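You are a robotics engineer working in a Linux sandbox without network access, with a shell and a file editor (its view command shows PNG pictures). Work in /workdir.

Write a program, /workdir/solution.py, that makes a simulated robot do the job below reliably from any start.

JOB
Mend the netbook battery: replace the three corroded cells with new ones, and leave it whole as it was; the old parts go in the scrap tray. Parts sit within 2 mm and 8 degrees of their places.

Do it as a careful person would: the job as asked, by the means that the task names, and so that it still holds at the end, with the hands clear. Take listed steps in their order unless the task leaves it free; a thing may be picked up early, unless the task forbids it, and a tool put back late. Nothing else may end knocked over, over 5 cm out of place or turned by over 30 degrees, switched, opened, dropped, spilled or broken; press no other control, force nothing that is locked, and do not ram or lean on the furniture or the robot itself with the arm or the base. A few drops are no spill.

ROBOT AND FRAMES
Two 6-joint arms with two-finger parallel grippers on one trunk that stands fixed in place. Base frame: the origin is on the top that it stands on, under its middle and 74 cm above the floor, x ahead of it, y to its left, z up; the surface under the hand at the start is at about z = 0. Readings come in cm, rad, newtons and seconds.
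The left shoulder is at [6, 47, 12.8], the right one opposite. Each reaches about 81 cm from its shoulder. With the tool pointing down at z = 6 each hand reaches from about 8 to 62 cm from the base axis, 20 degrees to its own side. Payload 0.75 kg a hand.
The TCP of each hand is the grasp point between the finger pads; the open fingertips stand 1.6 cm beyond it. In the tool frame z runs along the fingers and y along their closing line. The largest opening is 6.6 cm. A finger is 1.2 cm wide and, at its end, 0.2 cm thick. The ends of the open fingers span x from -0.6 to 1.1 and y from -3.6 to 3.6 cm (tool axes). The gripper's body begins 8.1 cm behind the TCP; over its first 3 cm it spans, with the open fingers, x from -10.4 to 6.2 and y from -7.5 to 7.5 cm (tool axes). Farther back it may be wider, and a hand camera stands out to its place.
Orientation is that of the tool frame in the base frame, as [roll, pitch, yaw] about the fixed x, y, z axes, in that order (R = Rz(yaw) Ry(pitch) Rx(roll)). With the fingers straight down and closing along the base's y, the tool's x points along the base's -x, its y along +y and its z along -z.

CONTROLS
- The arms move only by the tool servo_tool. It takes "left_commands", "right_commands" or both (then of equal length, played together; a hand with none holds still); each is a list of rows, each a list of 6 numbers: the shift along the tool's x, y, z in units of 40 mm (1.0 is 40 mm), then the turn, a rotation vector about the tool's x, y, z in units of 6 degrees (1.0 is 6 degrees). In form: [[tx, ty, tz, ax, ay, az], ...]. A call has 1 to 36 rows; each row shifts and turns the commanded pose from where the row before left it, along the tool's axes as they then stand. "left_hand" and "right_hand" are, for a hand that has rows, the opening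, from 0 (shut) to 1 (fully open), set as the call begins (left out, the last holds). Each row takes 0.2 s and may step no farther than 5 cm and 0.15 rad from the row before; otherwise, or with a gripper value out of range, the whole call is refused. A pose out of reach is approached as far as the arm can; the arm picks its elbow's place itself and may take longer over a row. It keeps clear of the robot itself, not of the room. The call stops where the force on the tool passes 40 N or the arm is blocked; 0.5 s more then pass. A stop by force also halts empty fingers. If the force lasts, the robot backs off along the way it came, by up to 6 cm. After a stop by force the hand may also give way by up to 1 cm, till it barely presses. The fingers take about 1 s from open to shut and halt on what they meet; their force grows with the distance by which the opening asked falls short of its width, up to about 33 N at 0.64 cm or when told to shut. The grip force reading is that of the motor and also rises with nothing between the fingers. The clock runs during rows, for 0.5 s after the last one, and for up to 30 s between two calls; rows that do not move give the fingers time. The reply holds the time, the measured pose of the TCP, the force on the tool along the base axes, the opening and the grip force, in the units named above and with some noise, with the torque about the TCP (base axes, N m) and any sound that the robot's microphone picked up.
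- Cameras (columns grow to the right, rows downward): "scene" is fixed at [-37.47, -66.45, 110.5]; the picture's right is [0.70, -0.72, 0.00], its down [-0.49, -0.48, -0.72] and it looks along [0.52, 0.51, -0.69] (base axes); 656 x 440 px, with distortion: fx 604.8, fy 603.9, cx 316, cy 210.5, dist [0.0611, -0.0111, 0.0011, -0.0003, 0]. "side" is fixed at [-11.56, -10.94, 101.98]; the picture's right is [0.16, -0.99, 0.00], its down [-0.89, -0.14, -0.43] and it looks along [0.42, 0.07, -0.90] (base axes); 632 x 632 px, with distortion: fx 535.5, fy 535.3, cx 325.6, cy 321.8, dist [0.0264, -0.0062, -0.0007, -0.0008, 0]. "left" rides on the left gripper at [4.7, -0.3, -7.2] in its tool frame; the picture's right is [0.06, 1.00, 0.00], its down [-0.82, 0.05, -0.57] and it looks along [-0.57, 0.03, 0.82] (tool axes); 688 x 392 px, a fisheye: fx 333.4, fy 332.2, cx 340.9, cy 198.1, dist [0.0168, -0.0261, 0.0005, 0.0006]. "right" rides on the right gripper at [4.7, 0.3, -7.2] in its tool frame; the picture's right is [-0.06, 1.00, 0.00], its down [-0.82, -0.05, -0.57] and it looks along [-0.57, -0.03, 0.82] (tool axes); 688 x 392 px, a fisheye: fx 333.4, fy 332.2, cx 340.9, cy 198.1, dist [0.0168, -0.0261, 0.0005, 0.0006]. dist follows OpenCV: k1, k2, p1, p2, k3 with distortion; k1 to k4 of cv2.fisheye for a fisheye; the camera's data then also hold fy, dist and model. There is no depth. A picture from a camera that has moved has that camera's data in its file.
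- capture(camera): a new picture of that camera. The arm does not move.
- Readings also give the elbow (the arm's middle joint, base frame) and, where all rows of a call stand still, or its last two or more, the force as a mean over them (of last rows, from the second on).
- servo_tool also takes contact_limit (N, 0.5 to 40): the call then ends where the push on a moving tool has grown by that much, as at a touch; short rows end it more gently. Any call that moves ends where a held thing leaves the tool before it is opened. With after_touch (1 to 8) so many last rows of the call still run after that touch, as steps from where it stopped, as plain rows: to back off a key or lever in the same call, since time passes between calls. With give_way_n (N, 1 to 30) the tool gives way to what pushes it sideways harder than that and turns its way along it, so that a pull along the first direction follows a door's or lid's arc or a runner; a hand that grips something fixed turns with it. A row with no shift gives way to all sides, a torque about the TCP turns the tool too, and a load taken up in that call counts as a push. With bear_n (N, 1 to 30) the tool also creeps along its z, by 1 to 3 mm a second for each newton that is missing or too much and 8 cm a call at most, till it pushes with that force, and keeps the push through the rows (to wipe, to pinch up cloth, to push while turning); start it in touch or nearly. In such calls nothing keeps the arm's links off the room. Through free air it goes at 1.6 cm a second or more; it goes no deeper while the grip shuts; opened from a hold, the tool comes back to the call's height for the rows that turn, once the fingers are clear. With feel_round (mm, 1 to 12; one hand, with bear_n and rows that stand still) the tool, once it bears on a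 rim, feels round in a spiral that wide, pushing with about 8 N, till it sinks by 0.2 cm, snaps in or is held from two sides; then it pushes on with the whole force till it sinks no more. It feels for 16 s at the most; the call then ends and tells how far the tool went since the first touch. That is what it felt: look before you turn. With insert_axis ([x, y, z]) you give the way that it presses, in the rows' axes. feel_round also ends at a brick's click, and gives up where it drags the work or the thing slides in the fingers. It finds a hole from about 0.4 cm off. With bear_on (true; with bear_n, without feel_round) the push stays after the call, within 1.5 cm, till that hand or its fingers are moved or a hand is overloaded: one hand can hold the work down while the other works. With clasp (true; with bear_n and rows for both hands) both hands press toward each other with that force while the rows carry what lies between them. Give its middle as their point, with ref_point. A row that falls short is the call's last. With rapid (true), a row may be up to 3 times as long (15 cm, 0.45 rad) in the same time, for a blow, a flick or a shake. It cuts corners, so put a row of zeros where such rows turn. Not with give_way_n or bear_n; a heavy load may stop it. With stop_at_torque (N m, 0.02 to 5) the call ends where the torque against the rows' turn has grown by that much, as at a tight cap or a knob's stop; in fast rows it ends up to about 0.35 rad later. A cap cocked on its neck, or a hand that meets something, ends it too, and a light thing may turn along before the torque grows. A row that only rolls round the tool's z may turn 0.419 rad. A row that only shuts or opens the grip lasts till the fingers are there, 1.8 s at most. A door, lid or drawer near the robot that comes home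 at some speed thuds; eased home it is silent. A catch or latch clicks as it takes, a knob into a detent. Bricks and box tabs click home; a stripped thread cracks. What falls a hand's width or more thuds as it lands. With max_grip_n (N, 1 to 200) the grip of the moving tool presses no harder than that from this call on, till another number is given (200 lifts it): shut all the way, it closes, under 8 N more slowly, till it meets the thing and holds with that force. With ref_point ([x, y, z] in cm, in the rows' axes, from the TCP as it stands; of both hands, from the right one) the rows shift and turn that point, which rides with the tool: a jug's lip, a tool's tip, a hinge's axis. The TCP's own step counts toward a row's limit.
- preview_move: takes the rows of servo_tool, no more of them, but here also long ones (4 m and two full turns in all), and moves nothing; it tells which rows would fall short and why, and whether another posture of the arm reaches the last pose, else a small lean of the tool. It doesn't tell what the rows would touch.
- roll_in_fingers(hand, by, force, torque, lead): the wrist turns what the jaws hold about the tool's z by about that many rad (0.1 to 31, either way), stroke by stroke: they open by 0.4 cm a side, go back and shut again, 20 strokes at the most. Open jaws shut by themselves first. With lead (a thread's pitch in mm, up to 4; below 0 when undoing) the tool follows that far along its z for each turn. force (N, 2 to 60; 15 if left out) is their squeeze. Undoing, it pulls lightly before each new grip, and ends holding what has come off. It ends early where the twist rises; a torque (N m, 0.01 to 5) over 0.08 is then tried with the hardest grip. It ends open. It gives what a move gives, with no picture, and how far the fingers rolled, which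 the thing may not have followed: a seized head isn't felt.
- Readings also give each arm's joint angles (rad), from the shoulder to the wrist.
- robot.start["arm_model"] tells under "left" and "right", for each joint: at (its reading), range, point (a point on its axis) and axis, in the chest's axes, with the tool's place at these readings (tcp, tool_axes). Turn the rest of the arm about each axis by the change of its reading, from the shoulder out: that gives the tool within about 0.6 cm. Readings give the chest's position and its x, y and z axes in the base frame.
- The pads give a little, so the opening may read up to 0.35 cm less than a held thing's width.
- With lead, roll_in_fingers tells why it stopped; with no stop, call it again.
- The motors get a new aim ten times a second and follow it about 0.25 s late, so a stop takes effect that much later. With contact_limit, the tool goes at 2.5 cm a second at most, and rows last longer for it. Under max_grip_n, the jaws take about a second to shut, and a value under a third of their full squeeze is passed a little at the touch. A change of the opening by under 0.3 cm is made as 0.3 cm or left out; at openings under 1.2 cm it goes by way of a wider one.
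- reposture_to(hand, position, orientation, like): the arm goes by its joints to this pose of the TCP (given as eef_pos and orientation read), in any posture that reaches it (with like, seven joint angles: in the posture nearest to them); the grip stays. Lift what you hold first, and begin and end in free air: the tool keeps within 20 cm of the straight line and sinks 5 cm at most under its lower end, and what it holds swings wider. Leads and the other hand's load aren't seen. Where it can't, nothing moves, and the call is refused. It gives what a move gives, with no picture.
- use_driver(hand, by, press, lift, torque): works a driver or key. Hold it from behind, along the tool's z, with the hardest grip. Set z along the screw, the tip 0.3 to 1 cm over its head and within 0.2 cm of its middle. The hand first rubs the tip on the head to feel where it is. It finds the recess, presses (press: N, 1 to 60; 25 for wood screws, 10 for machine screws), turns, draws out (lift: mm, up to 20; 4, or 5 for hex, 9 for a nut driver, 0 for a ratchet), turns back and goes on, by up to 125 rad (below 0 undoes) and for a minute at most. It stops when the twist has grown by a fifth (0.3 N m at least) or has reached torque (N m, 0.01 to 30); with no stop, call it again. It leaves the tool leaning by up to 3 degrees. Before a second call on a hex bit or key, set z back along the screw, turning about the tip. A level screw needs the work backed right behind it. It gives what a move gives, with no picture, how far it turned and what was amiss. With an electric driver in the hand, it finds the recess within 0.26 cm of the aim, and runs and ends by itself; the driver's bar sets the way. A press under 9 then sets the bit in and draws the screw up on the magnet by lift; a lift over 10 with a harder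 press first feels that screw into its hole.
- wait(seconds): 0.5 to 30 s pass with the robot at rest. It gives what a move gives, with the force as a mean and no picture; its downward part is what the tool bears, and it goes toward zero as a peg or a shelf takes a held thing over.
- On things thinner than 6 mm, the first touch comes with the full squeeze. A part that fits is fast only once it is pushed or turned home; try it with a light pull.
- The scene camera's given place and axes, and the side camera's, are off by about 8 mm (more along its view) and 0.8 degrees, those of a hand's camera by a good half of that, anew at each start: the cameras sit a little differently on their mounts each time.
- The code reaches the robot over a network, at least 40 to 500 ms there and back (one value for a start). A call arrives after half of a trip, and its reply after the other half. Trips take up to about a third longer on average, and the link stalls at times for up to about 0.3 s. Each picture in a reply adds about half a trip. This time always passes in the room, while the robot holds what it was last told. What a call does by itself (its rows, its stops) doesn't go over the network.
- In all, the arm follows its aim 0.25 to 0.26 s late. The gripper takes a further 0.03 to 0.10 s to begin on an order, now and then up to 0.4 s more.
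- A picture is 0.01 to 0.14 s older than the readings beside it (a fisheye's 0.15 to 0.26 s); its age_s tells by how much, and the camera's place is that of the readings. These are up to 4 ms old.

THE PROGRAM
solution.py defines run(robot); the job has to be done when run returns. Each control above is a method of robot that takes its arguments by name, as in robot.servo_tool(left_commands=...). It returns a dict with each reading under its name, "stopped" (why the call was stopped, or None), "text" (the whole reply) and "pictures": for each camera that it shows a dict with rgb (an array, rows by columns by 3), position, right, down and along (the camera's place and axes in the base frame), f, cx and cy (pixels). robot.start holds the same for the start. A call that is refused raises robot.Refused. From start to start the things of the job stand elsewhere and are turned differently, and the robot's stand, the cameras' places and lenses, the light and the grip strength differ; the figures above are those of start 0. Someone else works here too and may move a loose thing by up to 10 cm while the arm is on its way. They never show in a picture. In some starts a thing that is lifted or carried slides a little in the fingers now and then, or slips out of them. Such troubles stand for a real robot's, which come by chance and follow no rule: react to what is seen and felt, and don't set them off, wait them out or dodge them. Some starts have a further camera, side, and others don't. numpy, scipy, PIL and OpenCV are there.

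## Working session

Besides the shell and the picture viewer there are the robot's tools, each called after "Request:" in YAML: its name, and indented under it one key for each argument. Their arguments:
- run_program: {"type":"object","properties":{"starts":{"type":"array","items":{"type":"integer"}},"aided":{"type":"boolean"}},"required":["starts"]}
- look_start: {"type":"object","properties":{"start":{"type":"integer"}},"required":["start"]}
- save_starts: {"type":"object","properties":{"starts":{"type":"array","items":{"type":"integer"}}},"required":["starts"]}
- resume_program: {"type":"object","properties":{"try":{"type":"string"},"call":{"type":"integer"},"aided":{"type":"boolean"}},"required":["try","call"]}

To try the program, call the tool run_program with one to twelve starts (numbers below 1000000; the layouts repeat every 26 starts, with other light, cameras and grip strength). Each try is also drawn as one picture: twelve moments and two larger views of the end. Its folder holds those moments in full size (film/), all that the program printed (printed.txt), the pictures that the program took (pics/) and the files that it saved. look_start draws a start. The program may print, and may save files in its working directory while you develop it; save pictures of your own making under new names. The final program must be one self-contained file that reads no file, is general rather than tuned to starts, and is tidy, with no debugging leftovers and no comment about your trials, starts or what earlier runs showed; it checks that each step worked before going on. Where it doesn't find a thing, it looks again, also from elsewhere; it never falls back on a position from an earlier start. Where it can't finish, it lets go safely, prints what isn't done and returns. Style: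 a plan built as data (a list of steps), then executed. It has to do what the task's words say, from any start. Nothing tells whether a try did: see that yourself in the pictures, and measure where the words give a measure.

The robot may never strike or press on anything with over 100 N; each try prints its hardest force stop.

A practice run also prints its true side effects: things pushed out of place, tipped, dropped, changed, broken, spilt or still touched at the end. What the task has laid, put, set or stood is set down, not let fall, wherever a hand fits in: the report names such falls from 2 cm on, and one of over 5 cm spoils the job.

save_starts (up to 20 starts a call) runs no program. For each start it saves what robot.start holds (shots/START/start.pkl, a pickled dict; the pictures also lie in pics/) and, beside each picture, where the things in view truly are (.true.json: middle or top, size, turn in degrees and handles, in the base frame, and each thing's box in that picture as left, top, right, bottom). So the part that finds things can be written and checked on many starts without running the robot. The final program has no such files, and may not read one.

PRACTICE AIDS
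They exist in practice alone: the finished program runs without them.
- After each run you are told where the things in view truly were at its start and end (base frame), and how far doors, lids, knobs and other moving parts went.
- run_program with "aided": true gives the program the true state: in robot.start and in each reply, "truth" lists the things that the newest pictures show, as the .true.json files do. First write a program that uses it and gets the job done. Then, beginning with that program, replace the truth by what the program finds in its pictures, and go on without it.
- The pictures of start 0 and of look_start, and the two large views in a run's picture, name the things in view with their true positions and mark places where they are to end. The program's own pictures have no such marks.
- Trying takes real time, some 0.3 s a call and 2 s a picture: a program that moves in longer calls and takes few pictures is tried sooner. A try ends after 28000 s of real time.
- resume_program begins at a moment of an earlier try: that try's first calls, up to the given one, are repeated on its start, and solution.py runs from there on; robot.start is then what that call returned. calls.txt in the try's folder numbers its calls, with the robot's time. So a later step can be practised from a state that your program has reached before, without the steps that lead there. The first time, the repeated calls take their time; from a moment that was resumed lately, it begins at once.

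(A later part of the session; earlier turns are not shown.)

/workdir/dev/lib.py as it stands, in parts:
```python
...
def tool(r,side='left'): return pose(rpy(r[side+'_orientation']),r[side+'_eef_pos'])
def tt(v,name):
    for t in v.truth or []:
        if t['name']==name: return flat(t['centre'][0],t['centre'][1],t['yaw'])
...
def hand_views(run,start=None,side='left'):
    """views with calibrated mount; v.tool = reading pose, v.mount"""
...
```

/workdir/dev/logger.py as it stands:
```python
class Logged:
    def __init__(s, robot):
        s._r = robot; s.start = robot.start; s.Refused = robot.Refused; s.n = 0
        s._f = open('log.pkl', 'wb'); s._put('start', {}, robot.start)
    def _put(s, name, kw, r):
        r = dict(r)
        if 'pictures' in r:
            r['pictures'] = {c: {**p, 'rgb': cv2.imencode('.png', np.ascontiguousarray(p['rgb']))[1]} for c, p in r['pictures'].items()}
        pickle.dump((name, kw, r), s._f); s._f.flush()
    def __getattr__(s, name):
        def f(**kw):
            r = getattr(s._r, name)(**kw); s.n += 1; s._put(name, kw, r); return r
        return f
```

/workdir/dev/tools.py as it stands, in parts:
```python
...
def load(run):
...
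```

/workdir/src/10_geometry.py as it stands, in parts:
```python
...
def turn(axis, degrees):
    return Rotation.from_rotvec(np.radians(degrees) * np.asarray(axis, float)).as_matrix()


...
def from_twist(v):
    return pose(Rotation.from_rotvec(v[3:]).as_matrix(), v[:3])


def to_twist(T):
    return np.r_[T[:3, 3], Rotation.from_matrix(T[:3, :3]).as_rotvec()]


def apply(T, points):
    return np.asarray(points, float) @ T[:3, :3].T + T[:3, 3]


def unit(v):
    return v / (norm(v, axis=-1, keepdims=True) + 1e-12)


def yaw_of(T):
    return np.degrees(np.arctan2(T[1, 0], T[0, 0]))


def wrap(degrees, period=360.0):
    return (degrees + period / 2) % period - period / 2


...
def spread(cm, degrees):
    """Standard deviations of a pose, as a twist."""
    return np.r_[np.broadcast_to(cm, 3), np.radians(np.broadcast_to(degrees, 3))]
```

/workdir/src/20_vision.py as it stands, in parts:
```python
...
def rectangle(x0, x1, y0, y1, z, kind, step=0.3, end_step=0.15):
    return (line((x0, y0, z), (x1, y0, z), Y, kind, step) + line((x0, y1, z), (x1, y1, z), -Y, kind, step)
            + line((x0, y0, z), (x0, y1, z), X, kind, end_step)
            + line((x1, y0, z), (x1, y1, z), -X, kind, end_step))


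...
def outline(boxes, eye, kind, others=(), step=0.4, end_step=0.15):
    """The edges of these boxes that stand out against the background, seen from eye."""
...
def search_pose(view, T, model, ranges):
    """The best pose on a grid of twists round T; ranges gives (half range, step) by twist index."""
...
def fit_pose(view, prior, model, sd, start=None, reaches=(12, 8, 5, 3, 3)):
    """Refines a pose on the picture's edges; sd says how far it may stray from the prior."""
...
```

```bash
cd /workdir; cat > src/40_arm.py <<'E'
# ---------------------------------------------------------------- arms

JOINTS = [0, 1, 3, 4, 5, 6]  # the third entry of a joint list is not a joint on these arms
DOWN = np.diag([-1.0, 1.0, -1.0])
FULL_OPENING = 6.6
STIFFNESS = np.array([65.0, 260.0, 230.0, 18.0, 55.0, 15.0])  # N m per rad
STILL = [0.0] * 6


class Trouble(Exception):
    """A step did not work."""


def grasp(point, yaw=0.0, lean=0.0, side_lean=0.0):
    """The tool pose that has the fingertips' middle at this point.

    The camera stands out towards yaw + 180 degrees; lean tips the wrist towards yaw."""
    R = turn(Z, yaw) @ turn(X, side_lean) @ turn(Y, lean) @ DOWN
    return pose(R, np.asarray(point, float) - R @ TIP)


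class Chain:
    """An arm's kinematics."""

    def __init__(self, model, chest):
        self.zero, self.range, points, axes = (np.array(model[k], float)[JOINTS]
                                               for k in ("at", "range", "point", "axis"))
        self.points, self.axes = points + chest, unit(axes)
        self.tool = pose(Rotation.from_matrix(np.transpose(model["tool_axes"])).as_matrix(), model["tcp"] + chest)
        self.shoulder = self.points[1]

    def forward(self, q):
        """The tool's pose, the Jacobian, and a point on each joint's axis."""
        turns = Rotation.from_rotvec(self.axes * (q - self.zero)[:, None]).as_matrix()
        T, axes, points = np.eye(4), [], []
        for R, axis, point in zip(turns, self.axes, self.points):
            axes.append(T[:3, :3] @ axis)
            points.append(apply(T, point))
            T = T @ pose(R, point - R @ point)
        T = T @ self.tool
        return T, np.vstack([np.cross(axes, T[:3, 3] - points).T, np.transpose(axes)]), np.array(points)

    def solve(self, target, q=None):
        """Joint angles for a tool pose, near q or else with the elbow up; None if there are none."""
        fresh = q is None
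        if fresh:
            out = target[:3, 3] - 20 * target[:3, 2] - self.shoulder
            q = np.array([-np.arctan2(out[1], out[0]), 0.2, 1.7, 0.0, 1.2, 0.0])
            q[5] = np.radians(yaw_of(inv(target) @ self.forward(q)[0]))
        for _ in range(30):
            T, J, _ = self.forward(q)
            error = np.r_[target[:3, 3] - T[:3, 3], Rotation.from_matrix(target[:3, :3] @ T[:3, :3].T).as_rotvec()]
            if np.abs(error).max() < 1e-4:
                return np.r_[q[:5], wrap(q[5], 2 * np.pi)] if fresh else q
            step = np.linalg.lstsq(J, error, rcond=None)[0]
            q = q + step / max(1.0, np.abs(step).max() / 0.4)
        return None

    def room(self, q):
        """How far these angles stay from the joints' ends, a stretched elbow and a straight wrist."""
        if q is None:
            return -np.inf
        return min((q - self.range[:, 0]).min(), (self.range[:, 1] - q).min(), q[2] - 0.3, q[4] - 0.15)

    def path(self, q, target, cm, degrees):
        """Joint angles along a straight line to the target, with the wrist rolling the way it can."""
        end = self.solve(target)
        if self.room(end) < 0.01:
            raise Trouble("a pose is out of reach")
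        first, last = (self.forward(np.r_[a[:5], 0.0])[0] for a in (q, end))
        start = self.forward(q)[0]
        swing = Rotation.from_matrix(first[:3, :3].T @ last[:3, :3]).as_rotvec()
        roll = q[5] - end[5]
        angle = np.degrees(norm(swing + roll * Z))
        count = int(max(norm(target[:3, 3] - start[:3, 3]) / cm, angle / degrees)) + 1
        path = []
        for t in np.arange(1, count + 1) / count:
            R = first[:3, :3] @ Rotation.from_rotvec(t * swing).as_matrix()
            R = R @ turn(Z, np.degrees((1 - t) * -path_roll(q) + t * -path_roll(end)))
            q_next = self.solve(pose(R, (1 - t) * start[:3, 3] + t * target[:3, 3]), path[-1] if path else q)
            if q_next is None:
                raise Trouble("the way to a pose is out of reach")
            path.append(q_next)
        return path


def path_roll(q):
    return q[5]


class Arm:
    """One arm, with a running estimate of each joint's sag and friction to land on its targets."""

    def __init__(self, rig, side):
        self.rig, self.side = rig, side
        self.chain = Chain(rig.readings["arm_model"][side], np.array(rig.readings["chest position"]))
        self.aim = self.pose
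        self.lag = np.c_[np.zeros(6), [3, 11, 6, 3, 3, 2]] * 1e-3  # sag and friction of each joint
        self.lag_cov = np.tile(np.diag([6e-3, 2e-3]) ** 2, (6, 1, 1))

    def reading(self, name):
        return np.array(self.rig.readings[f"{self.side}_{name}"], float)

    @property
    def pose(self):
        return pose(Rotation.from_euler("xyz", self.reading("orientation")).as_matrix(), self.reading("eef_pos"))

    @property
    def q(self):
        q = self.reading("joint angles")[JOINTS]
        solved = self.chain.solve(self.pose, q)
        return q if solved is None else solved

    @property
    def opening(self):
        return float(self.reading("opening"))

    def play(self, aims, opening=None, **options):
        """Leads the commanded pose through these poses; tells whether all rows were played."""
        if opening is not None:
            options[self.side + "_hand"] = float(np.clip(opening / FULL_OPENING, 0, 1))
        rows = []
        for aim in aims:
            twist = to_twist(inv(self.aim) @ aim)
            parts = int(max(norm(twist[:3]) / 4.8, norm(twist[3:]) / 0.145)) + 1
            for i in range(parts):
                back = Rotation.from_rotvec(-twist[3:] * i / parts)
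                rows.append((np.r_[back.apply(twist[:3]) / 4, np.degrees(twist[3:]) / 6] / parts).tolist())
            self.aim = aim
        for i in range(0, len(rows), 36):
            reply = self.rig.servo({self.side + "_commands": rows[i:i + 36], **options})
            if reply["stopped"] or "out of reach" in reply["text"]:
                self.aim = self.pose
                return False
        return True

    def move(self, *targets, cm=3.0, degrees=7.0, learn=True, **options):
        """Moves along straight lines through the targets, as the readings give poses."""
        start = self.q
        path, aims, sense = [start], [], np.zeros(6)
        for target in targets:
            path += self.chain.path(path[-1], target, cm, degrees)
        for before, q in zip(path, path[1:]):
            sense = np.clip(sense + (q - before) / 0.002, -1, 1)
            aimed = q + self.lag[:, 0] + sense * self.lag[:, 1]
            aims.append(self.chain.forward(aimed)[0])
        whole = self.play(aims, **options)
        if whole and learn:
            self.learn(aimed - self.q, sense, norm(path[-1] - start))
        return whole

    def learn(self, lag, sense, travel):
        for j in range(6):
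            cov = self.lag_cov[j] + np.diag([0.7e-3 + 8e-3 * min(travel, 1), 1e-3 * min(travel, 1)]) ** 2
            h = np.array([1.0, sense[j]])
            noise = 2.5e-3 + (1 - abs(sense[j])) * self.lag[j, 1]
            gain = cov @ h / (h @ cov @ h + noise ** 2)
            self.lag[j] += gain * np.clip(lag[j] - h @ self.lag[j], -0.02, 0.02)
            self.lag[j, 1] = np.clip(self.lag[j, 1], 1e-3, 25e-3)
            self.lag_cov[j] = cov - np.outer(gain, h @ cov)

    def settle(self, target, within=0.08, tries=5, **options):
        """Moves to the target and corrects till the readings are that near it."""
        for _ in range(tries):
            if not self.move(target, **options):
                return False
            error = to_twist(inv(target) @ self.pose)
            if norm(error[:3]) < within and norm(error[3:]) < within / 7:
                break
        return True

    def push(self, force, rows=2):
        """Shifts the commanded pose by what makes the soft joints push with that much more force."""
        q = self.q
        J = self.chain.forward(q)[1]
        aimed = self.chain.solve(self.aim, q)
        step = J[:3].T @ force / 100 / STIFFNESS
        return self.play([self.chain.forward(aimed + step * (i + 1) / rows)[0] for i in range(rows)])

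    def grip(self, opening, rows=1, **options):
        self.play([self.aim] * rows, opening, **options)
        return self.opening
E
python3 - <<'E'
import re
s=open('/workdir/src/40_arm.py').read()
s=s.replace("""            R = R @ turn(Z, np.degrees((1 - t) * -path_roll(q) + t * -path_roll(end)))
""","""            R = R @ turn(Z, np.degrees(t * roll - q[5]))
""").replace('''def path_roll(q):
    return q[5]


''','')
open('/workdir/src/40_arm.py','w').write(s)
E
cat > dev/t6.py <<'E'
from lib import *
import time
st=pickle.load(open('shots/0/start.pkl','rb'))
for side in ('left','right'):
    C=Chain(st['arm_model'][side],np.array(st['chest position']))
    q=C.solve(tool(st,side)); print(q,st[side+'_joint angles'])
    t=time.time()
    for yaw in (0,90,-90,180):
        T=grasp((25,18 if side=='left' else -20,5),yaw,10); e=C.solve(T); print(yaw,e,C.room(e))
        try:
            p=C.path(q,T,3,7); print(len(p),p[-1]-e, np.abs(np.diff(p,axis=0)).max(0)); q=p[-1]
        except Trouble as x: print(x)
    print(time.time()-t)
E
python3 dev/t6.py
```

```text
[ 0.314 -0.168  1.622 -0.002  1.701  0.314] [0.312, -0.169, 0.0, 1.621, 0.0, 1.702, 0.312]
0 [0.897 0.181 1.922 0.15  1.153 0.827] 1.0030005307525944
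10 [-0.    -0.     0.     0.001 -0.    -0.001] [0.064 0.068 0.063 0.019 0.058 0.064]
90 [0.918 0.014 2.148 0.142 0.846 2.401] 0.6537404447983963
13 [-0.    -0.001  0.001  0.001 -0.002 -0.001] [0.002 0.013 0.018 0.001 0.024 0.122]
-90 [ 1.05   0.213  1.876 -0.093  1.207 -0.482] 0.9921493112319406
26 [ 0. -0.  0. -0. -0.  0.] [0.005 0.008 0.011 0.011 0.014 0.113]
180 [ 1.098  0.052  2.099 -0.197  0.92  -1.931] 0.769855867401788
13 [ 0.    -0.001  0.001 -0.001 -0.001  0.001] [0.004 0.013 0.017 0.009 0.022 0.113]
0.048235177993774414
[ 0.001 -0.065  1.73  -0.002  1.491 -0.003] [0.002, -0.066, 0.0, 1.73, -0.002, 1.491, -0.003]
0 [0.862 0.138 1.984 0.146 1.139 0.792] 0.9891606568516708
14 [-0.    -0.     0.    -0.001 -0.    -1.583] [0.066 0.046 0.05  0.014 0.027 0.068]
90 [ 1.023  0.164  1.947 -0.098  1.183 -0.505] 1.016451546310894
5 [ 0.    -0.     0.     0.    -0.     1.009] [0.032 0.006 0.009 0.049 0.009 0.059]
-90 [ 0.877 -0.032  2.204  0.151  0.84   2.353] 0.6898155640885001
14 [-0.    -0.001  0.001 -0.001 -0.002 -4.706] [0.011 0.015 0.019 0.022 0.025 0.138]
180 [ 1.068  0.     2.165 -0.196  0.901 -1.958] 0.7509448719835551
7 [ 0.    -0.001  0.001  0.001 -0.001 -2.367] [0.027 0.005 0.008 0.051 0.009 0.059]
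0.04370546340942383
```

```bash
cd /workdir; python3 - <<'E'
s=open('/workdir/src/40_arm.py').read()
s=s.replace("""        self.shoulder = self.points[1]
""","""        self.shoulder = self.points[1]
        self.roll_sign = np.sign(self.axes[5] @ self.tool[:3, 2])
""")
s=s.replace("""np.array([-np.arctan2(out[1], out[0]), 0.2, 1.7, 0.0, 1.2, 0.0])
            q[5] = np.radians(yaw_of(inv(target) @ self.forward(q)[0]))""","""np.array([self.axes[0, 2] * np.arctan2(out[1], out[0]), 0.2, 1.7, 0.0, 1.2, 0.0])
            q[5] = self.roll_sign * np.radians(yaw_of(inv(self.forward(q)[0]) @ target))""")
s=s.replace("""        roll = q[5] - end[5]
""","""        roll = self.roll_sign * (end[5] - q[5])
""").replace("np.degrees(t * roll - q[5])","np.degrees(self.roll_sign * q[5] + t * roll)")
open('/workdir/src/40_arm.py','w').write(s)
E
python3 dev/t6.py
```

```text
[ 0.314 -0.168  1.622 -0.002  1.701  0.314] [0.312, -0.169, 0.0, 1.621, 0.0, 1.702, 0.312]
0 [0.897 0.181 1.922 0.15  1.153 0.827] 1.0030005306639234
10 [-0.    -0.     0.     0.001 -0.    -0.001] [0.064 0.068 0.063 0.019 0.058 0.064]
90 [0.918 0.014 2.148 0.142 0.846 2.401] 0.6537406268507553
13 [-0.    -0.001  0.001  0.001 -0.002 -0.001] [0.002 0.013 0.018 0.001 0.024 0.122]
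-90 [ 1.05   0.213  1.876 -0.093  1.207 -0.482] 0.9921493113595492
26 [ 0. -0.  0. -0. -0.  0.] [0.005 0.008 0.011 0.011 0.014 0.113]
180 [ 1.098  0.052  2.099 -0.197  0.92  -1.931] 0.7698558775773104
13 [ 0.    -0.001  0.001 -0.001 -0.001  0.001] [0.004 0.013 0.017 0.009 0.022 0.113]
0.04228067398071289
[ 0.001 -0.065  1.73  -0.002  1.491 -0.003] [0.002, -0.066, 0.0, 1.73, -0.002, 1.491, -0.003]
0 [0.862 0.138 1.984 0.146 1.139 0.792] 0.9891606858380863
12 [-0.    -0.     0.     0.001 -0.    -0.001] [0.077 0.053 0.057 0.016 0.032 0.072]
90 [ 1.023  0.164  1.947 -0.098  1.183 -0.505] 1.0164515174729465
13 [ 0. -0.  0. -0. -0.  0.] [0.013 0.002 0.004 0.019 0.004 0.1  ]
-90 [ 0.877 -0.032  2.204  0.151  0.84   2.353] 0.6898031495840067
26 [-0.    -0.001  0.001  0.001 -0.002 -0.001] [0.006 0.008 0.01  0.012 0.013 0.112]
180 [ 1.068  0.     2.165 -0.196  0.901 -1.958] 0.750940338072899
39 [ 0.    -0.001  0.001 -0.001 -0.001  0.001] [0.005 0.001 0.002 0.009 0.002 0.111]
0.055420875549316406
```

```bash
cd /workdir; cat > dev/rig0.py <<'E'
import pickle
np.set_printoptions(precision=2, suppress=True, linewidth=160)
class Rig0:
    def __init__(s, robot):
        s.robot = robot; s.readings = dict(robot.start)
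        s.left, s.right = Arm(s, 'left'), Arm(s, 'right')
    def servo(s, kw):
        r = s.robot.servo_tool(**kw); s.readings.update(r)
        t = [l for l in r['text'].split('\n') if not l.startswith(('left_', 'right_', 'chest', 'clock', 'left joints', 'right joints', 'stops so'))]
        if t: print('   !!', t)
        return r
def deg(v): return np.r_[v[:3], np.degrees(v[3:])]
def thing(r, name):
    return [t for t in r['truth'] if t['name'] == name]
E
cat > dev/e10.py <<'E'
def run(robot):
    robot = Logged(robot); rig = Rig0(robot); L, R = rig.left, rig.right
    c = np.array(thing(robot.start, 'battery case')[0]['centre']); c[2] = 0
    R.move(grasp((28, -35, 20), 0))
    def at(d, yaw, lean, pic=True, side=0):
        T = grasp(c + d, yaw, lean, side)
        try: L.move(T)
        except Trouble as e: print(e, d, yaw); return
        print(d, yaw, lean, deg(to_twist(inv(T) @ L.pose)), L.lag[:, 1] * 1e3)
        if pic: robot.capture(camera='left')
    for d, yaw, lean in [((0, 0, 15), 90, 20), ((0, -8, 15), 90, 20), ((0, -8, 5), 90, 0), ((0, -4, 5), 90, 20), ((5, -8, 8), 90, 0), ((-5, -8, 8), 90, 0), ((0, -12, 5), 90, -15),
                         ((0, -6, 7), 60, 10), ((-3, -3, 12), 30, 10), ((-4, 0, 14), 0, 10), ((-4, 0, 18), 0, 20), ((-3, 3, 12), -35, 10), ((0, 6, 7), -60, 10), ((0, 8, 5), -90, 0), ((0, 4, 5), -90, 20), ((0, 12, 5), -90, -15),
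                         ((4, 8, 8), -90, 0), ((-5, 8, 8), -90, 0), ((0, 6, 9), -130, 15), ((0, 0, 16), 180, 25)]:
        at(np.array(d), yaw, lean)
    base = np.array([0, -8, 5.0])
    at(base + (0, 0, 8), 0, 0, False)
    for d, dy in [((3, 0, 0), 0), ((-3, 0, 0), 0), ((0, 3, 0), 0), ((0, -3, 0), 0), ((0, 0, 3), 0), ((0, 0, 0), 10), ((0, 0, 0), -10), ((3, 0, 0), 0), ((-3, 0, 0), 0)]:
        at(base + d, 90 + dy, 10, False); at(base, 90, 10)
E
cat > dev/mk.sh <<'E'
#!/bin/bash
cd /workdir; cat src/*.py dev/logger.py dev/rig0.py "$@" > solution.py; python3 -m py_compile solution.py
E
chmod +x dev/mk.sh; dev/mk.sh dev/e10.py
```

```text
(no output)
```

Request:
run_program:
  starts: [3,8,14,21]
  aided: true

```text
start 3: the program ran to its end; ended at 69 s after 69 calls; force stops 0; side effects: none; picture: runs/012_start3/film.png
truly, at the start (base frame, cm): green cell middle [46.9, 29.2, 0.9], turned -38.0 degrees; green cell middle [41.7, 18.3, 0.9], turned 72.0 degrees; green cell middle [45.9, 39.7, 0.9], turned -109.0 degrees; battery lid middle [35.6, 23.0, 2.2], turned -90.0 degrees; scrap tray top [28.4, -4.4, 0.4], turned -110.0 degrees; cell rest middle [37.6, 46.5, 0.7], turned -90.0 degrees; battery case middle [35.6, 23.0, 1.4], turned -90.0 degrees; battery leaflet middle [63.6, 22.0, 13.3], turned -83.0 degrees
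truly, at the end (base frame, cm): green cell middle [46.9, 29.2, 0.9], turned -38.0 degrees; green cell middle [41.7, 18.3, 0.9], turned 72.0 degrees; green cell middle [45.9, 39.7, 0.9], turned -109.0 degrees; battery lid middle [35.6, 23.0, 2.2], turned -90.0 degrees; scrap tray top [28.4, -4.4, 0.4], turned -110.0 degrees; battery case middle [35.6, 23.0, 1.4], turned -90.0 degrees; scrap tray middle [28.4, -4.4, 1.2], turned -110.0 degrees; battery leaflet middle [63.6, 22.0, 13.3], turned -83.0 degrees; cell rest middle [37.6, 46.5, 0.7], turned -90.0 degrees
7 -0.2  -0.2 ] [ 2.38 10.82  7.79  4.55  3.76  3.5 ]
[0 8 5] -90 0 [-0.15 -0.1   0.   -0.03  0.   -0.3 ] [ 2.52 10.78  7.78  4.51  3.76  3.61]
[0 4 5] -90 20 [-0.07 -0.04  0.02  0.11 -0.17  0.58] [ 2.54 10.73  7.78  4.9   3.93  5.75]
[ 0 12  5] -90 -15 [ 0.04 -0.01 -0.02  0.05  0.1   0.1 ] [ 2.49 10.75  7.84  4.98  4.1   5.6 ]
[4 8 8] -90 0 [ 0.02 -0.05  0.18  0.21 -0.17 -0.41] [ 2.78 10.52  8.25  5.57  4.49  5.28]
[-5  8  8] -90 0 [ 0.01  0.05 -0.06 -0.32 -0.12  0.22] [ 2.81 10.05  8.03  5.54  3.93  5.42]
[0 6 9] -130 15 [ 0.03 -0.05  0.05  0.44  0.3   0.2 ] [2.79 9.65 7.72 5.5  3.14 5.36]
[ 0  0 16] 180 25 [-0.05  0.03 -0.   -0.01  0.44  0.1 ] [2.73 9.52 7.81 5.4  2.85 5.56]
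[ 0. -8. 13.] 0 0 [-0.15 -0.01 -0.04  0.21  0.29 -0.09] [2.28 9.27 7.71 4.9  2.58 5.9 ]
[ 3. -8.  5.] 90 10 [ 0.07 -0.03 -0.11  0.09  0.2  -0.33] [2.29 9.29 7.91 4.88 2.68 5.81]
[ 0. -8.  5.] 90 10 [-0.05 -0.07  0.41  0.18 -0.2   0.12] [ 1.74 11.6   7.86  3.22  2.4   5.79]
[-3. -8.  5.] 90 10 [ 0.01  0.18  0.01 -0.07  0.03  0.18] [ 1.33 11.36  7.8   3.18  2.4   5.8 ]
[ 0. -8.  5.] 90 10 [-0.1  -0.11 -0.01  0.2   0.2   0.01] [ 1.   11.59  8.59  3.13  3.65  4.59]
[ 0. -5.  5.] 90 10 [-0.13  0.01 -0.08  0.07  0.03  0.12] [ 1.   11.15  8.14  3.18  3.76  4.09]
[ 0. -8.  5.] 90 10 [-0.15  0.03 -0.03  0.07  0.2   0.12] [ 1.39 11.67  9.24  3.6   4.35  5.15]
[  0. -11.   5.] 90 10 [-0.03 -0.1  -0.11  0.07  0.2   0.12] [ 1.58 11.74  9.15  3.72  4.26  5.55]
[ 0. -8.  5.] 90 10 [-0.13 -0.03  0.06 -0.21 -0.09  0.01] [ 1.24 12.    9.26  3.59  4.77  5.03]
[ 0. -8.  8.] 90 10 [-0.12 -0.04 -0.03  0.05  0.03 -0.1 ] [ 1.45 11.91  9.44  3.54  4.74  5.08]
[ 0. -8.  5.] 90 10 [-0.08 -0.02  0.11 -0.09  0.03  0.01] [ 1.53 11.68  9.37  3.4   4.69  4.77]
[ 0. -8.  5.] 100 10 [-0.02 -0.03  0.09  0.11  0.03 -0.13] [ 1.52 11.78  9.35  3.27  4.58  4.54]
[ 0. -8.  5.] 90 10 [ 0.25  0.05 -0.1   0.11  0.03 -0.1 ] [ 2.01 11.71  8.79  3.48  4.22  5.22]
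[ 0. -8.  5.] 80 10 [ 0.09 -0.03  0.02 -0.    0.03  0.21] [ 2.06 11.64  8.65  3.5   4.15  5.18]
[ 0. -8.  5.] 90 10 [-0.03  0.02  0.14 -0.03  0.08  0.01] [ 2.08 11.78  8.48  3.62  3.88  5.31]
[ 3. -8.  5.] 90 10 [ 0.03 -0.03 -0.15  0.09  0.2   0.01] [ 2.02 11.93  8.39  3.59  3.76  5.24]
[ 0. -8.  5.] 90 10 [-0.03  0.    0.01 -0.09  0.08  0.01] [ 2.11 11.97  8.42  3.68  3.88  5.41]
[-3. -8.  5.] 90 10 [ 0.11  0.06 -0.02 -0.03  0.08  0.01] [ 2.02 11.99  8.51  3.69  3.95  5.34]
[ 0. -8.  5.] 90 10 [-0.11  0.14 -0.02  0.2   0.2   0.01] [ 2.06 12.5   9.34  3.67  4.52  5.31]

start 8: the program ran to its end; ended at 75 s after 69 calls; force stops 0; side effects: none; picture: runs/012_start8/film.png
truly, at the start (base frame, cm): green cell middle [40.1, 11.7, 0.9], turned -14.0 degrees; green cell middle [41.1, 49.7, 0.9], turned -47.0 degrees; green cell middle [38.5, 35.3, 0.9], turned -62.0 degrees; battery lid middle [30.6, 23.0, 2.2], turned -90.0 degrees; scrap tray top [38.8, -5.0, 0.4], turned -74.0 degrees; battery case middle [30.6, 23.0, 1.4], turned -90.0 degrees; cell rest middle [30.2, 49.3, 0.7], turned -87.0 degrees; battery leaflet middle [61.2, 26.7, 13.3], turned -92.0 degrees
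truly, at the end (base frame, cm): green cell middle [40.1, 11.7, 0.9], turned -14.0 degrees; green cell middle [41.1, 49.7, 0.9], turned -47.0 degrees; green cell middle [38.5, 35.3, 0.9], turned -62.0 degrees; battery lid middle [30.6, 23.0, 2.2], turned -90.0 degrees; scrap tray top [38.8, -5.0, 0.4], turned -74.0 degrees; battery case middle [30.6, 23.0, 1.4], turned -90.0 degrees; scrap tray middle [38.8, -5.0, 1.2], turned -74.0 degrees; battery leaflet middle [61.2, 26.7, 13.3], turned -92.0 degrees; cell rest middle [30.2, 49.3, 0.7], turned -87.0 degrees
.55  9.76  4.89  5.46  4.59]
[0 8 5] -90 0 [-0.1   0.02 -0.18 -0.32 -0.23 -0.01] [ 2.19 11.16  9.77  4.79  5.45  4.61]
[0 4 5] -90 20 [ 0.11 -0.01  0.02 -0.24  0.23  0.1 ] [ 2.06 11.35 10.2   4.3   5.48  4.4 ]
[ 0 12  5] -90 -15 [-0.11  0.08 -0.1   0.29 -0.13  0.32] [ 1.98 11.57 10.78  4.11  6.19  3.72]
[4 8 8] -90 0 [-0.07 -0.04  0.12 -0.09 -0.29 -0.47] [ 1.99 11.6  11.31  4.59  7.08  2.92]
[-5  8  8] -90 0 [-0.04  0.14 -0.09 -0.61 -0.23  0.1 ] [ 1.99 10.99 11.23  4.49  6.93  2.92]
[0 6 9] -130 15 [ 0.14  0.02  0.    0.3  -0.05  0.09] [ 2.07 10.72 10.76  4.53  6.74  1.56]
[ 0  0 16] 180 25 [-0.05  0.06  0.01 -0.33  0.73 -0.1 ] [ 1.99 10.39 10.94  4.39  5.5   1.97]
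[ 0. -8. 13.] 0 0 [ 0.01 -0.17  0.1  -0.32  0.57  0.21] [ 2.08  9.71 10.77  4.05  4.63  2.26]
[ 3. -8.  5.] 90 10 [-0.05  0.09  0.04 -0.05  0.2  -0.21] [ 2.07  9.74 10.32  3.99  4.35  2.25]
[ 0. -8.  5.] 90 10 [-0.18 -0.14  0.04  0.01 -0.2   0.12] [ 3.36 10.27 10.35  2.98  4.45  2.29]
[-3. -8.  5.] 90 10 [-0.05  0.06  0.03  0.23 -0.32  0.18] [ 2.78 10.28 10.34  1.7   4.48  2.24]
[ 0. -8.  5.] 90 10 [-0.04 -0.14 -0.18  0.26  0.49  0.01] [ 1.86 11.27 11.14  1.08  5.68  1.  ]
[ 0. -5.  5.] 90 10 [ 0.01  0.02  0.05 -0.3   0.08 -0.1 ] [ 1.72 11.63 11.45  1.    6.19  1.  ]
[ 0. -8.  5.] 90 10 [ 0.14  0.31 -0.09  0.2   0.31  0.01] [ 1.   12.47 12.52  1.    7.04  1.  ]
[  0. -11.   5.] 90 10 [ 0.07  0.08 -0.11  0.07  0.03  0.12] [ 1.   12.58 12.4   1.    6.8   1.  ]
[ 0. -8.  5.] 90 10 [-0.09 -0.12  0.14  0.   -0.09  0.12] [ 1.   13.08 12.56  1.16  6.71  1.  ]
[ 0. -8.  8.] 90 10 [ 0.11 -0.17 -0.14  0.26  0.2   0.01] [ 1.08 13.11 11.98  1.    6.58  1.  ]
[ 0. -8.  5.] 90 10 [-0.06  0.02  0.19 -0.05  0.03 -0.21] [ 1.08 12.8  11.72  1.    6.17  1.19]
[ 0. -8.  5.] 100 10 [-0.12 -0.07  0.05 -0.23  0.31 -0.18] [ 1.29 12.76 11.55  1.56  6.02  1.8 ]
[ 0. -8.  5.] 90 10 [ 0.1   0.   -0.05  0.09 -0.09  0.01] [ 1.54 12.67 11.14  1.84  5.65  2.21]
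[ 0. -8.  5.] 80 10 [ 0.06 -0.    0.   -0.17  0.08 -0.19] [ 1.54 12.6  11.01  1.78  5.51  2.27]
[ 0. -8.  5.] 90 10 [-0.06 -0.05 -0.04  0.31  0.2   0.07] [ 1.61 12.35 10.69  1.62  5.08  2.34]
[ 3. -8.  5.] 90 10 [ 0.    0.19 -0.1  -0.09  0.08  0.01] [ 1.77 12.64 10.92  1.54  4.91  2.44]
[ 0. -8.  5.] 90 10 [ 0.09  0.16  0.03 -0.05 -0.2   0.18] [ 1.35 12.74 11.08  1.26  5.22  2.06]
[-3. -8.  5.] 90 10 [-0.13 -0.04 -0.02  0.31  0.2   0.07] [ 1.42 12.59 10.84  1.19  4.99  2.12]
[ 0. -8.  5.] 90 10 [-0.21 -0.17 -0.12  0.09  0.08  0.01] [ 1.   12.82 10.97  1.18  4.87  1.61]

start 14: the program ran to its end; ended at 75 s after 69 calls; force stops 0; side effects: none; picture: runs/012_start14/film.png
truly, at the start (base frame, cm): green cell middle [23.7, 37.1, 0.9], turned -159.0 degrees; green cell middle [46.3, 10.9, 0.9], turned 86.0 degrees; green cell middle [42.6, 24.9, 0.9], turned 42.0 degrees; battery lid middle [35.6, 18.0, 2.2], turned -90.0 degrees; scrap tray top [42.4, -9.4, 0.4], turned -76.0 degrees; scrap tray middle [42.4, -9.4, 1.2], turned -76.0 degrees; battery case middle [35.6, 18.0, 1.4], turned -90.0 degrees; cell rest middle [37.6, 41.5, 0.7], turned -90.0 degrees; battery leaflet middle [66.3, 20.8, 13.3], turned -90.0 degrees
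truly, at the end (base frame, cm): green cell middle [23.7, 37.1, 0.9], turned -159.0 degrees; green cell middle [46.3, 10.9, 0.9], turned 86.0 degrees; green cell middle [42.6, 24.9, 0.9], turned 42.0 degrees; battery lid middle [35.6, 18.0, 2.2], turned -90.0 degrees; scrap tray top [42.4, -9.4, 0.4], turned -76.0 degrees; battery case middle [35.6, 18.0, 1.4], turned -90.0 degrees; scrap tray middle [42.4, -9.4, 1.2], turned -76.0 degrees; cell rest middle [37.6, 41.5, 0.7], turned -90.0 degrees; battery leaflet middle [66.3, 20.8, 13.3], turned -90.0 degrees
.32  8.79  5.26  4.77  1.86]
[0 8 5] -90 0 [-0.1  -0.05 -0.15 -0.09 -0.23 -0.24] [ 1.77 13.02  8.8   4.94  4.78  1.91]
[0 4 5] -90 20 [-0.09  0.07 -0.02 -0.08  0.11  0.47] [ 1.65 12.65  8.04  4.8   4.44  3.39]
[ 0 12  5] -90 -15 [ 0.04 -0.13 -0.12 -0.58 -0.18  0.1 ] [ 1.61 11.96  7.21  4.64  3.77  3.04]
[4 8 8] -90 0 [ 0.1  -0.03  0.28  0.38 -0.   -0.41] [ 2.04 11.49  7.59  5.12  4.01  2.82]
[-5  8  8] -90 0 [ 0.05  0.17 -0.19 -0.32  0.29  0.1 ] [ 2.05 11.44  8.67  4.9   5.03  2.78]
[0 6 9] -130 15 [-0.02  0.04  0.03  0.34  0.18 -0.07] [ 2.04 10.91  8.07  4.89  4.32  3.15]
[ 0  0 16] 180 25 [ 0.02  0.09 -0.06 -0.14  0.32  0.1 ] [ 2.   10.88  8.06  4.84  4.17  3.21]
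[ 0. -8. 13.] 0 0 [ 0.01 -0.03  0.1   0.21  0.34  0.09] [ 1.81 10.76  8.06  4.27  4.23  3.58]
[ 3. -8.  5.] 90 10 [-0.06  0.04  0.07 -0.17  0.14 -0.21] [ 1.78 10.75  7.83  4.19  4.17  3.59]
[ 0. -8.  5.] 90 10 [-0.06  0.02  0.17  0.15 -0.32  0.29] [ 1.   11.64  7.82  1.98  4.15  3.58]
[-3. -8.  5.] 90 10 [ 0.1  -0.04 -0.03  0.2   0.08  0.01] [ 1.   11.77  7.88  2.49  4.15  3.56]
[ 0. -8.  5.] 90 10 [-0.17 -0.15 -0.16  0.12  0.2  -0.16] [ 1.   12.55  8.7   2.39  4.19  2.55]
[ 0. -5.  5.] 90 10 [ 0.08 -0.1  -0.01  0.15 -0.03  0.29] [ 1.08 12.91  9.48  2.54  4.48  2.3 ]
[ 0. -8.  5.] 90 10 [ 0.08  0.08 -0.11  0.13  0.08  0.41] [ 1.   13.19  9.44  2.19  4.33  2.76]
[  0. -11.   5.] 90 10 [-0.07  0.03  0.    0.03  0.37  0.01] [ 1.11 13.42 10.    2.55  4.81  3.1 ]
[ 0. -8.  5.] 90 10 [-0.14 -0.15  0.1  -0.07 -0.09 -0.1 ] [ 1.   13.83 10.26  2.57  5.08  2.78]
[ 0. -8.  8.] 90 10 [ 0.05 -0.06 -0.08 -0.01 -0.09 -0.1 ] [ 1.   13.98  9.56  2.38  4.41  2.45]
[ 0. -8.  5.] 90 10 [-0.02  0.04  0.18 -0.17  0.08 -0.21] [ 1.   13.66  9.46  2.08  4.23  2.56]
[ 0. -8.  5.] 100 10 [ 0.02  0.03 -0.    0.11  0.08 -0.13] [ 1.   13.63  9.44  1.97  4.19  2.25]
[ 0. -8.  5.] 90 10 [ 0.17  0.01  0.01  0.    0.03 -0.21] [ 1.22 13.38  8.88  2.03  3.9   2.76]
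[ 0. -8.  5.] 80 10 [ 0.12  0.05 -0.06  0.07  0.2   0.09] [ 1.29 13.42  8.87  1.99  3.91  2.75]
[ 0. -8.  5.] 90 10 [-0.22  0.04  0.13  0.09  0.03  0.01] [ 1.42 13.2   8.04  1.94  3.34  2.94]
[ 3. -8.  5.] 90 10 [ 0.08  0.06 -0.09  0.02  0.2   0.01] [ 1.5  13.31  8.03  1.84  3.3   2.97]
[ 0. -8.  5.] 90 10 [ 0.14  0.12  0.05 -0.01  0.2   0.18] [ 1.27 13.35  8.02  1.97  3.16  3.04]
[-3. -8.  5.] 90 10 [-0.06 -0.04  0.04  0.06  0.2   0.18] [ 1.34 13.33  7.91  2.03  3.02  3.25]
[ 0. -8.  5.] 90 10 [-0.1  -0.09  0.01  0.34  0.03 -0.1 ] [ 1.27 13.44  8.19  2.38  3.4   3.49]

start 21: the program ran to its end; ended at 63 s after 69 calls; force stops 0; side effects: none; picture: runs/012_start21/film.png
truly, at the start (base frame, cm): green cell middle [10.7, 31.2, 0.9], turned 0.0 degrees; green cell middle [12.9, 20.6, 0.9], turned -161.0 degrees; green cell middle [37.7, 26.2, 0.9], turned 78.0 degrees; battery lid middle [30.6, 18.0, 2.2], turned -90.0 degrees; scrap tray top [33.9, -11.3, 0.4], turned -96.0 degrees; cell rest middle [32.6, 41.5, 0.7], turned -90.0 degrees; battery case middle [30.6, 18.0, 1.4], turned -90.0 degrees; scrap tray middle [33.9, -11.3, 1.2], turned -96.0 degrees; battery leaflet middle [57.0, 14.4, 13.3], turned -92.0 degrees
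truly, at the end (base frame, cm): green cell middle [10.7, 31.2, 0.9], turned 0.0 degrees; green cell middle [12.9, 20.6, 0.9], turned -161.0 degrees; green cell middle [37.7, 26.2, 0.9], turned 78.0 degrees; battery lid middle [30.6, 18.0, 2.2], turned -90.0 degrees; scrap tray top [33.9, -11.3, 0.4], turned -96.0 degrees; battery case middle [30.6, 18.0, 1.4], turned -90.0 degrees; scrap tray middle [33.9, -11.3, 1.2], turned -96.0 degrees; battery leaflet middle [57.0, 14.4, 13.3], turned -92.0 degrees; cell rest middle [32.6, 41.5, 0.7], turned -90.0 degrees
.    9.14  3.75  4.24  4.28]
[0 8 5] -90 0 [-0.03 -0.04 -0.11 -0.32 -0.    0.39] [ 1.79 10.64  9.12  4.09  4.22  4.26]
[0 4 5] -90 20 [ 0.11  0.    0.1  -0.1   0.11 -0.28] [ 1.89 10.8   9.79  3.85  4.57  3.26]
[ 0 12  5] -90 -15 [-0.12  0.13 -0.12 -0.38 -0.01 -0.01] [ 2.03 10.7  10.06  4.01  4.49  3.77]
[4 8 8] -90 0 [ 0.08 -0.09  0.15  0.43 -0.12 -0.18] [ 2.46 10.54 10.45  4.78  4.47  4.33]
[-5  8  8] -90 0 [ 0.02  0.07  0.04 -0.21 -0.    0.39] [ 2.49 10.58 10.25  4.72  3.87  4.56]
[0 6 9] -130 15 [-0.02  0.04 -0.01  0.15  0.18  0.2 ] [ 2.47 10.25  9.84  4.7   3.42  4.3 ]
[ 0  0 16] 180 25 [-0.1  -0.06  0.04  0.16 -0.02  0.1 ] [ 2.45 10.26  9.89  4.69  3.61  4.32]
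[ 0. -8. 13.] 0 0 [-0.04 -0.08 -0.01  0.09  0.11 -0.03] [ 2.4  10.08  9.82  4.52  3.48  4.35]
[ 3. -8.  5.] 90 10 [-0.22 -0.05  0.05  0.14  0.08 -0.27] [ 2.34 10.13  9.1   4.53  3.04  4.33]
[ 0. -8.  5.] 90 10 [ 0.03 -0.05  0.21  0.32 -0.43  0.01] [ 1.01 12.07  9.28  1.    3.06  4.24]
[-3. -8.  5.] 90 10 [-0.05 -0.01 -0.04 -0.01 -0.09 -0.1 ] [ 1.06 12.05  9.3   1.28  3.13  4.22]
[ 0. -8.  5.] 90 10 [-0.07 -0.06 -0.07  0.38  0.31  0.29] [ 1.   13.01 11.32  1.45  5.42  2.59]
[ 0. -5.  5.] 90 10 [ 0.1  -0.01 -0.1  -0.07  0.03 -0.1 ] [ 1.07 13.14 12.16  1.44  6.29  2.99]
[ 0. -8.  5.] 90 10 [ 0.03  0.08 -0.16 -0.19  0.2  -0.1 ] [ 1.13 13.5  12.04  2.29  5.59  3.16]
[  0. -11.   5.] 90 10 [ 0.04 -0.04 -0.   -0.28  0.08 -0.21] [ 1.27 13.32 11.66  2.72  5.2   3.25]
[ 0. -8.  5.] 90 10 [-0.02 -0.01  0.03  0.2   0.08  0.01] [ 1.35 13.24 11.37  3.02  4.76  3.49]
[ 0. -8.  8.] 90 10 [ 0.07  0.   -0.11  0.09  0.31  0.01] [ 1.35 13.13 11.33  3.19  4.86  3.57]
[ 0. -8.  5.] 90 10 [-0.15  0.03  0.15 -0.01 -0.09 -0.1 ] [ 1.36 13.07 10.85  3.29  4.59  3.69]
[ 0. -8.  5.] 100 10 [-0.08  0.03  0.06  0.03 -0.09  0.32] [ 1.32 13.08 10.77  3.16  4.6   3.96]
[ 0. -8.  5.] 90 10 [ 0.13 -0.01 -0.05  0.    0.08  0.12] [ 1.42 12.95 10.32  3.16  4.31  3.92]
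[ 0. -8.  5.] 80 10 [ 0.06  0.01  0.    0.04  0.08 -0.02] [ 1.46 12.93 10.27  3.17  4.29  3.97]
[ 0. -8.  5.] 90 10 [-0.09 -0.07  0.01  0.09  0.08  0.01] [ 1.65 12.87 10.12  3.13  4.16  4.14]
[ 3. -8.  5.] 90 10 [-0.06 -0.04  0.05  0.11  0.08 -0.1 ] [ 1.57 12.88 10.28  3.18  4.37  4.2 ]
[ 0. -8.  5.] 90 10 [ 0.05 -0.04  0.04 -0.07  0.03 -0.1 ] [ 1.6  13.1  10.57  3.24  4.55  4.14]
[-3. -8.  5.] 90 10 [ 0.    0.05  0.02  0.05  0.03 -0.1 ] [ 1.54 13.1  10.54  3.19  4.54  4.  ]
[ 0. -8.  5.] 90 10 [ 0.02  0.01 -0.03  0.04  0.08  0.29] [ 1.58 13.12 10.5   3.21  4.49  3.67]
```

```bash
cd /workdir; cat > dev/t7.py <<'E'
from lib import *
B=[box(11.1,1.777,(0,3.4)),box((11,13.63),1.29,(0,.87)),box((-13.63,-11),1.29,(0,.87))]
pack=lambda eye: outline(B,eye,'dark')+rectangle(-6.09,6.09,-1.325,1.325,3.4,'white')
out={}
for s in (3,8,14,21):
    V=hand_views(f'runs/012_start{s}'); C=tt(V[1],'battery case'); rows=[]
    for v in V[1:]:
        P=inv(v.T)@C
        T=search_pose(v,P,pack,{0:(2,.2),1:(2,.1),5:(.09,.01)})
        f=fit_pose(v,P,pack,spread(1,3),T)
        rows.append((v.q,v.tool,v.mount,f.T,f.sd,f.share))
        if s==8: print(deg(to_twist(inv(C)@v.T@f.T)),'%.2f'%f.share,f.count,deg(f.sd))
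    out[s]=(V[0].start['arm_model'],V[0].start['chest position'],C,rows)
    print(s,np.mean([deg(to_twist(inv(C)@r[1]@r[2]@r[3])) for r in rows],0),np.std([deg(to_twist(inv(C)@r[1]@r[2]@r[3])) for r in rows],0), min(r[5] for r in rows))
pickle.dump(out,open('dev/err.pkl','wb'))
E
python3 dev/t7.py
```

```text
3 [ 1.089 -0.135  0.152  1.588 -3.265  4.611] [0.754 0.638 0.415 1.948 0.559 0.624] 0.5936507936507937
[-0.128  0.012  0.015 -0.523  0.196  0.894] 1.00 244 [0.018 0.058 0.06  1.011 0.342 0.092]
[ 0.06   0.115  0.258  0.195 -0.103  0.554] 1.00 288 [0.016 0.039 0.036 0.68  0.178 0.079]
[ 0.266  0.157  0.276  0.639 -0.246  0.499] 0.99 304 [0.011 0.025 0.015 0.457 0.096 0.05 ]
[ 0.177 -0.095  0.136 -0.512 -0.417  0.256] 1.00 204 [0.014 0.081 0.023 1.444 0.283 0.061]
[0.209 0.219 0.32  1.142 0.176 0.717] 1.00 263 [0.018 0.015 0.045 0.266 0.291 0.094]
[ 0.191  0.091  0.371 -0.051 -0.574  0.494] 0.95 253 [0.018 0.014 0.038 0.265 0.236 0.084]
[ 0.333  0.123  0.259  0.978 -0.433  0.711] 0.98 337 [0.019 0.021 0.018 0.369 0.114 0.054]
[ 0.151 -0.051  0.228  0.079 -0.139  0.407] 1.00 254 [0.017 0.035 0.029 0.604 0.16  0.059]
[-0.121  0.085  0.134 -0.47   0.61   0.609] 1.00 263 [0.012 0.017 0.032 0.297 0.22  0.099]
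[-0.253  0.205  0.105 -0.27   1.144  0.719] 1.00 265 [0.014 0.015 0.035 0.318 0.248 0.089]
[-0.405  0.175  0.04  -0.29   0.875  0.635] 1.00 207 [0.047 0.02  0.064 0.379 1.302 0.301]
[-0.164  0.303  0.154  0.355  1.093  0.544] 0.99 295 [0.012 0.013 0.024 0.265 0.16  0.076]
[-0.191  0.263  0.028  1.166  1.6    0.365] 1.00 261 [0.022 0.031 0.032 0.539 0.165 0.054]
[-0.059  0.223  0.072  0.744  1.087  0.405] 0.94 291 [0.012 0.024 0.016 0.439 0.095 0.049]
[0.114 0.337 0.232 1.045 1.019 0.262] 1.00 204 [0.015 0.08  0.023 1.436 0.248 0.058]
[-0.153  0.066 -0.13   0.234  1.156  0.495] 0.96 327 [0.025 0.02  0.018 0.36  0.103 0.054]
[-0.196  0.348  0.032  1.445  1.512  0.401] 0.97 282 [0.021 0.012 0.029 0.26  0.149 0.071]
[-0.255  0.26   0.175  0.235  0.997  0.618] 1.00 262 [0.021 0.014 0.044 0.262 0.273 0.087]
[0.105 0.47  0.279 1.049 0.528 0.338] 0.99 196 [0.012 0.033 0.038 0.539 0.2   0.076]
[ 0.399  0.595  0.436  1.207 -0.888  0.549] 1.00 245 [0.015 0.052 0.035 0.907 0.216 0.087]
[ 0.19   0.091  0.219  0.407 -0.073  0.45 ] 0.96 219 [0.024 0.028 0.024 0.5   0.163 0.053]
[ 0.209  0.041  0.262  0.065 -0.169  0.397] 0.96 220 [0.024 0.027 0.025 0.469 0.168 0.054]
[ 0.24   0.088  0.238  0.195 -0.152  0.345] 0.96 221 [0.025 0.025 0.025 0.432 0.166 0.055]
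[ 0.18   0.047  0.219  0.038 -0.108  0.36 ] 0.96 218 [0.024 0.027 0.024 0.485 0.162 0.054]
[ 0.207  0.049  0.203  0.216 -0.137  0.392] 0.96 218 [0.024 0.026 0.024 0.451 0.159 0.053]
[ 0.182  0.074  0.237  0.169 -0.072  0.276] 0.96 222 [0.025 0.024 0.025 0.429 0.166 0.054]
[ 0.189  0.051  0.243  0.24  -0.11   0.334] 0.96 220 [0.024 0.027 0.024 0.481 0.166 0.054]
[ 0.135  0.007  0.224  0.169 -0.066  0.366] 0.96 221 [0.025 0.024 0.025 0.427 0.163 0.054]
[ 0.237  0.095  0.263  0.185 -0.126  0.4  ] 0.96 219 [0.024 0.029 0.024 0.511 0.166 0.053]
8 [0.064 0.153 0.191 0.348 0.282 0.475] [0.203 0.15  0.117 0.539 0.664 0.154] 0.9448051948051948
14 [-0.221  0.76  -0.073  2.819  2.141 -4.121] [0.248 0.579 0.289 0.715 0.737 0.449] 0.9511111111111111
21 [ 0.319 -0.397  0.147 -0.79  -1.627  1.596] [0.266 0.313 0.253 0.613 0.461 0.554] 0.9387755102040817
```

```bash
cd /workdir; cat > dev/t8.py <<'E'
from lib import *
out=pickle.load(open('dev/err.pkl','rb'))
def gravity(C,q):
    T,J,P=C.forward(q); ax=J[3:].T
    masses=[(0.5*(P[1]+P[2]),0.8,1),(0.5*(P[2]+P[4]),0.6,2),(apply(T,[-2,0,-12]),0.9,5)]
    tau=np.zeros(6)
    for p,m,last in masses:
        for j in range(last+1): tau[j]+=ax[j]@np.cross((p-P[j])/100,[0,0,-9.81*m])
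    return tau
for s,(am,ch,Cc,rows) in out.items():
    C=Chain(am['left'],np.array(ch)); rows=[r for r in rows if r[5]>.9]
    Q=[C.solve(r[1],r[0]) for r in rows]; G=[gravity(C,q) for q in Q]
    def res(x,full=False):
        R=[]
        for q,g,(_,tl,m,T,sd,sh) in zip(Q,G,rows):
            cam=C.forward(q+x[:6]+x[6:12]*g)[0]@m@from_twist(x[12:18])
            e=to_twist(inv(Cc@from_twist(x[18:24]))@cam@T)
            R.append(deg(e) if full else e/np.hypot(sd,spread(.02,.05)))
        return np.array(R)
    for name,sds in [('offs',np.r_[[.1]*6,[1e-5]*6,spread(.001,.001),spread(.03,.1)]),('offs+mount',np.r_[[.1]*6,[1e-5]*6,spread(.1,.3),spread(.03,.1)]),('offs+sag+mount',np.r_[[.1]*6,[.03]*6,spread(.1,.3),spread(.03,.1)])]:
        r=least_squares(lambda x:np.r_[res(x*sds).ravel(),x],np.zeros(24)); x=r.x*sds
        print(s,name,'off',np.degrees(x[:6]).round(2),'sag',(x[6:12]*1e3).round(1),'mount',deg(x[12:18]).round(2),'\n     rms',res(x,True).std(0),'chi %.2f'%res(x).std())
    print('    repeat sd',res(x,True)[-9:].std(0))
E
python3 dev/t8.py
```

```text
3 offs off [ 0.14  0.56 -0.46 -2.55  2.87 -3.17] sag [ 0. -0. -0. -0. -0. -0.] mount [-0.  0.  0. -0. -0. -0.] 
     rms [0.108 0.08  0.095 0.42  0.298 0.121] chi 2.45
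3 offs+mount off [ 0.34  0.57 -0.97 -2.7   3.26 -2.76] sag [ 0. -0.  0.  0. -0. -0.] mount [-0.01 -0.02  0.25 -0.11 -0.18 -0.12] 
     rms [0.067 0.073 0.09  0.371 0.271 0.107] chi 1.91
3 offs+sag+mount off [ 0.13  2.18 -1.65 -2.41  3.26 -3.07] sag [ 0.  -4.   1.9 -1.   1.4 -4.7] mount [-0.01 -0.02  0.23 -0.18 -0.1  -0.07] 
     rms [0.064 0.06  0.05  0.404 0.28  0.091] chi 1.68
    repeat sd [0.027 0.023 0.034 0.13  0.051 0.024]
8 offs off [-0.68  0.2   0.37  1.22 -0.08 -1.43] sag [-0.  0. -0. -0. -0. -0.] mount [ 0.  0.  0. -0. -0. -0.] 
     rms [0.085 0.082 0.051 0.449 0.509 0.1  ] chi 2.23
8 offs+mount off [-0.63  0.11  0.17  1.2   0.07 -1.52] sag [ 0.  0. -0.  0. -0.  0.] mount [ 0.08 -0.12  0.11 -0.5  -0.21 -0.22] 
     rms [0.046 0.048 0.06  0.334 0.195 0.085] chi 1.29
8 offs+sag+mount off [-0.59 -0.36  0.41  1.14  0.08 -1.46] sag [ 0.   1.2 -0.7  3.  -0.8  4.3] mount [ 0.08 -0.12  0.11 -0.49 -0.23 -0.23] 
     rms [0.046 0.048 0.055 0.32  0.206 0.084] chi 1.24
    repeat sd [0.031 0.027 0.019 0.098 0.035 0.047]
14 offs off [-1.26  0.22 -0.42  3.5   0.8   2.55] sag [-0.  0. -0. -0. -0. -0.] mount [ 0.  0.  0. -0.  0.  0.] 
     rms [0.063 0.076 0.064 0.533 0.547 0.078] chi 2.13
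14 offs+mount off [-1.44  0.06 -0.24  3.69  0.74  1.68] sag [-0. -0. -0.  0. -0. -0.] mount [ 0.08 -0.14  0.02 -0.6   0.13  0.01] 
     rms [0.042 0.045 0.073 0.345 0.193 0.07 ] chi 1.30
14 offs+sag+mount off [-1.49 -0.08  0.21  3.74  0.85  1.61] sag [ 0.   0.1 -2.5 10.8  4.  -0. ] mount [ 0.08 -0.18  0.1  -0.64  0.14  0.03] 
     rms [0.045 0.044 0.066 0.328 0.189 0.072] chi 1.26
    repeat sd [0.029 0.021 0.017 0.03  0.035 0.024]
21 offs off [ 0.92  0.99 -1.3  -2.6   1.54 -0.01] sag [-0. -0.  0.  0.  0. -0.] mount [-0. -0. -0.  0. -0. -0.] 
     rms [0.142 0.19  0.15  0.468 0.513 0.341] chi 4.52
21 offs+mount off [ 1.16  1.14 -1.43 -2.83  1.58  0.89] sag [ 0. -0.  0.  0.  0.  0.] mount [ 0.02 -0.   -0.02  0.19 -0.48 -0.37] 
     rms [0.123 0.193 0.139 0.583 0.501 0.323] chi 4.24
21 offs+sag+mount off [ 1.03  0.24 -1.51 -2.64  1.73  0.6 ] sag [ -0.    0.7   1.5  57.5  14.6 -21.2] mount [ 0.01 -0.19  0.37  0.02 -0.46 -0.34] 
     rms [0.118 0.188 0.131 0.441 0.452 0.334] chi 4.05
    repeat sd [0.184 0.226 0.097 0.125 0.115 0.245]
```

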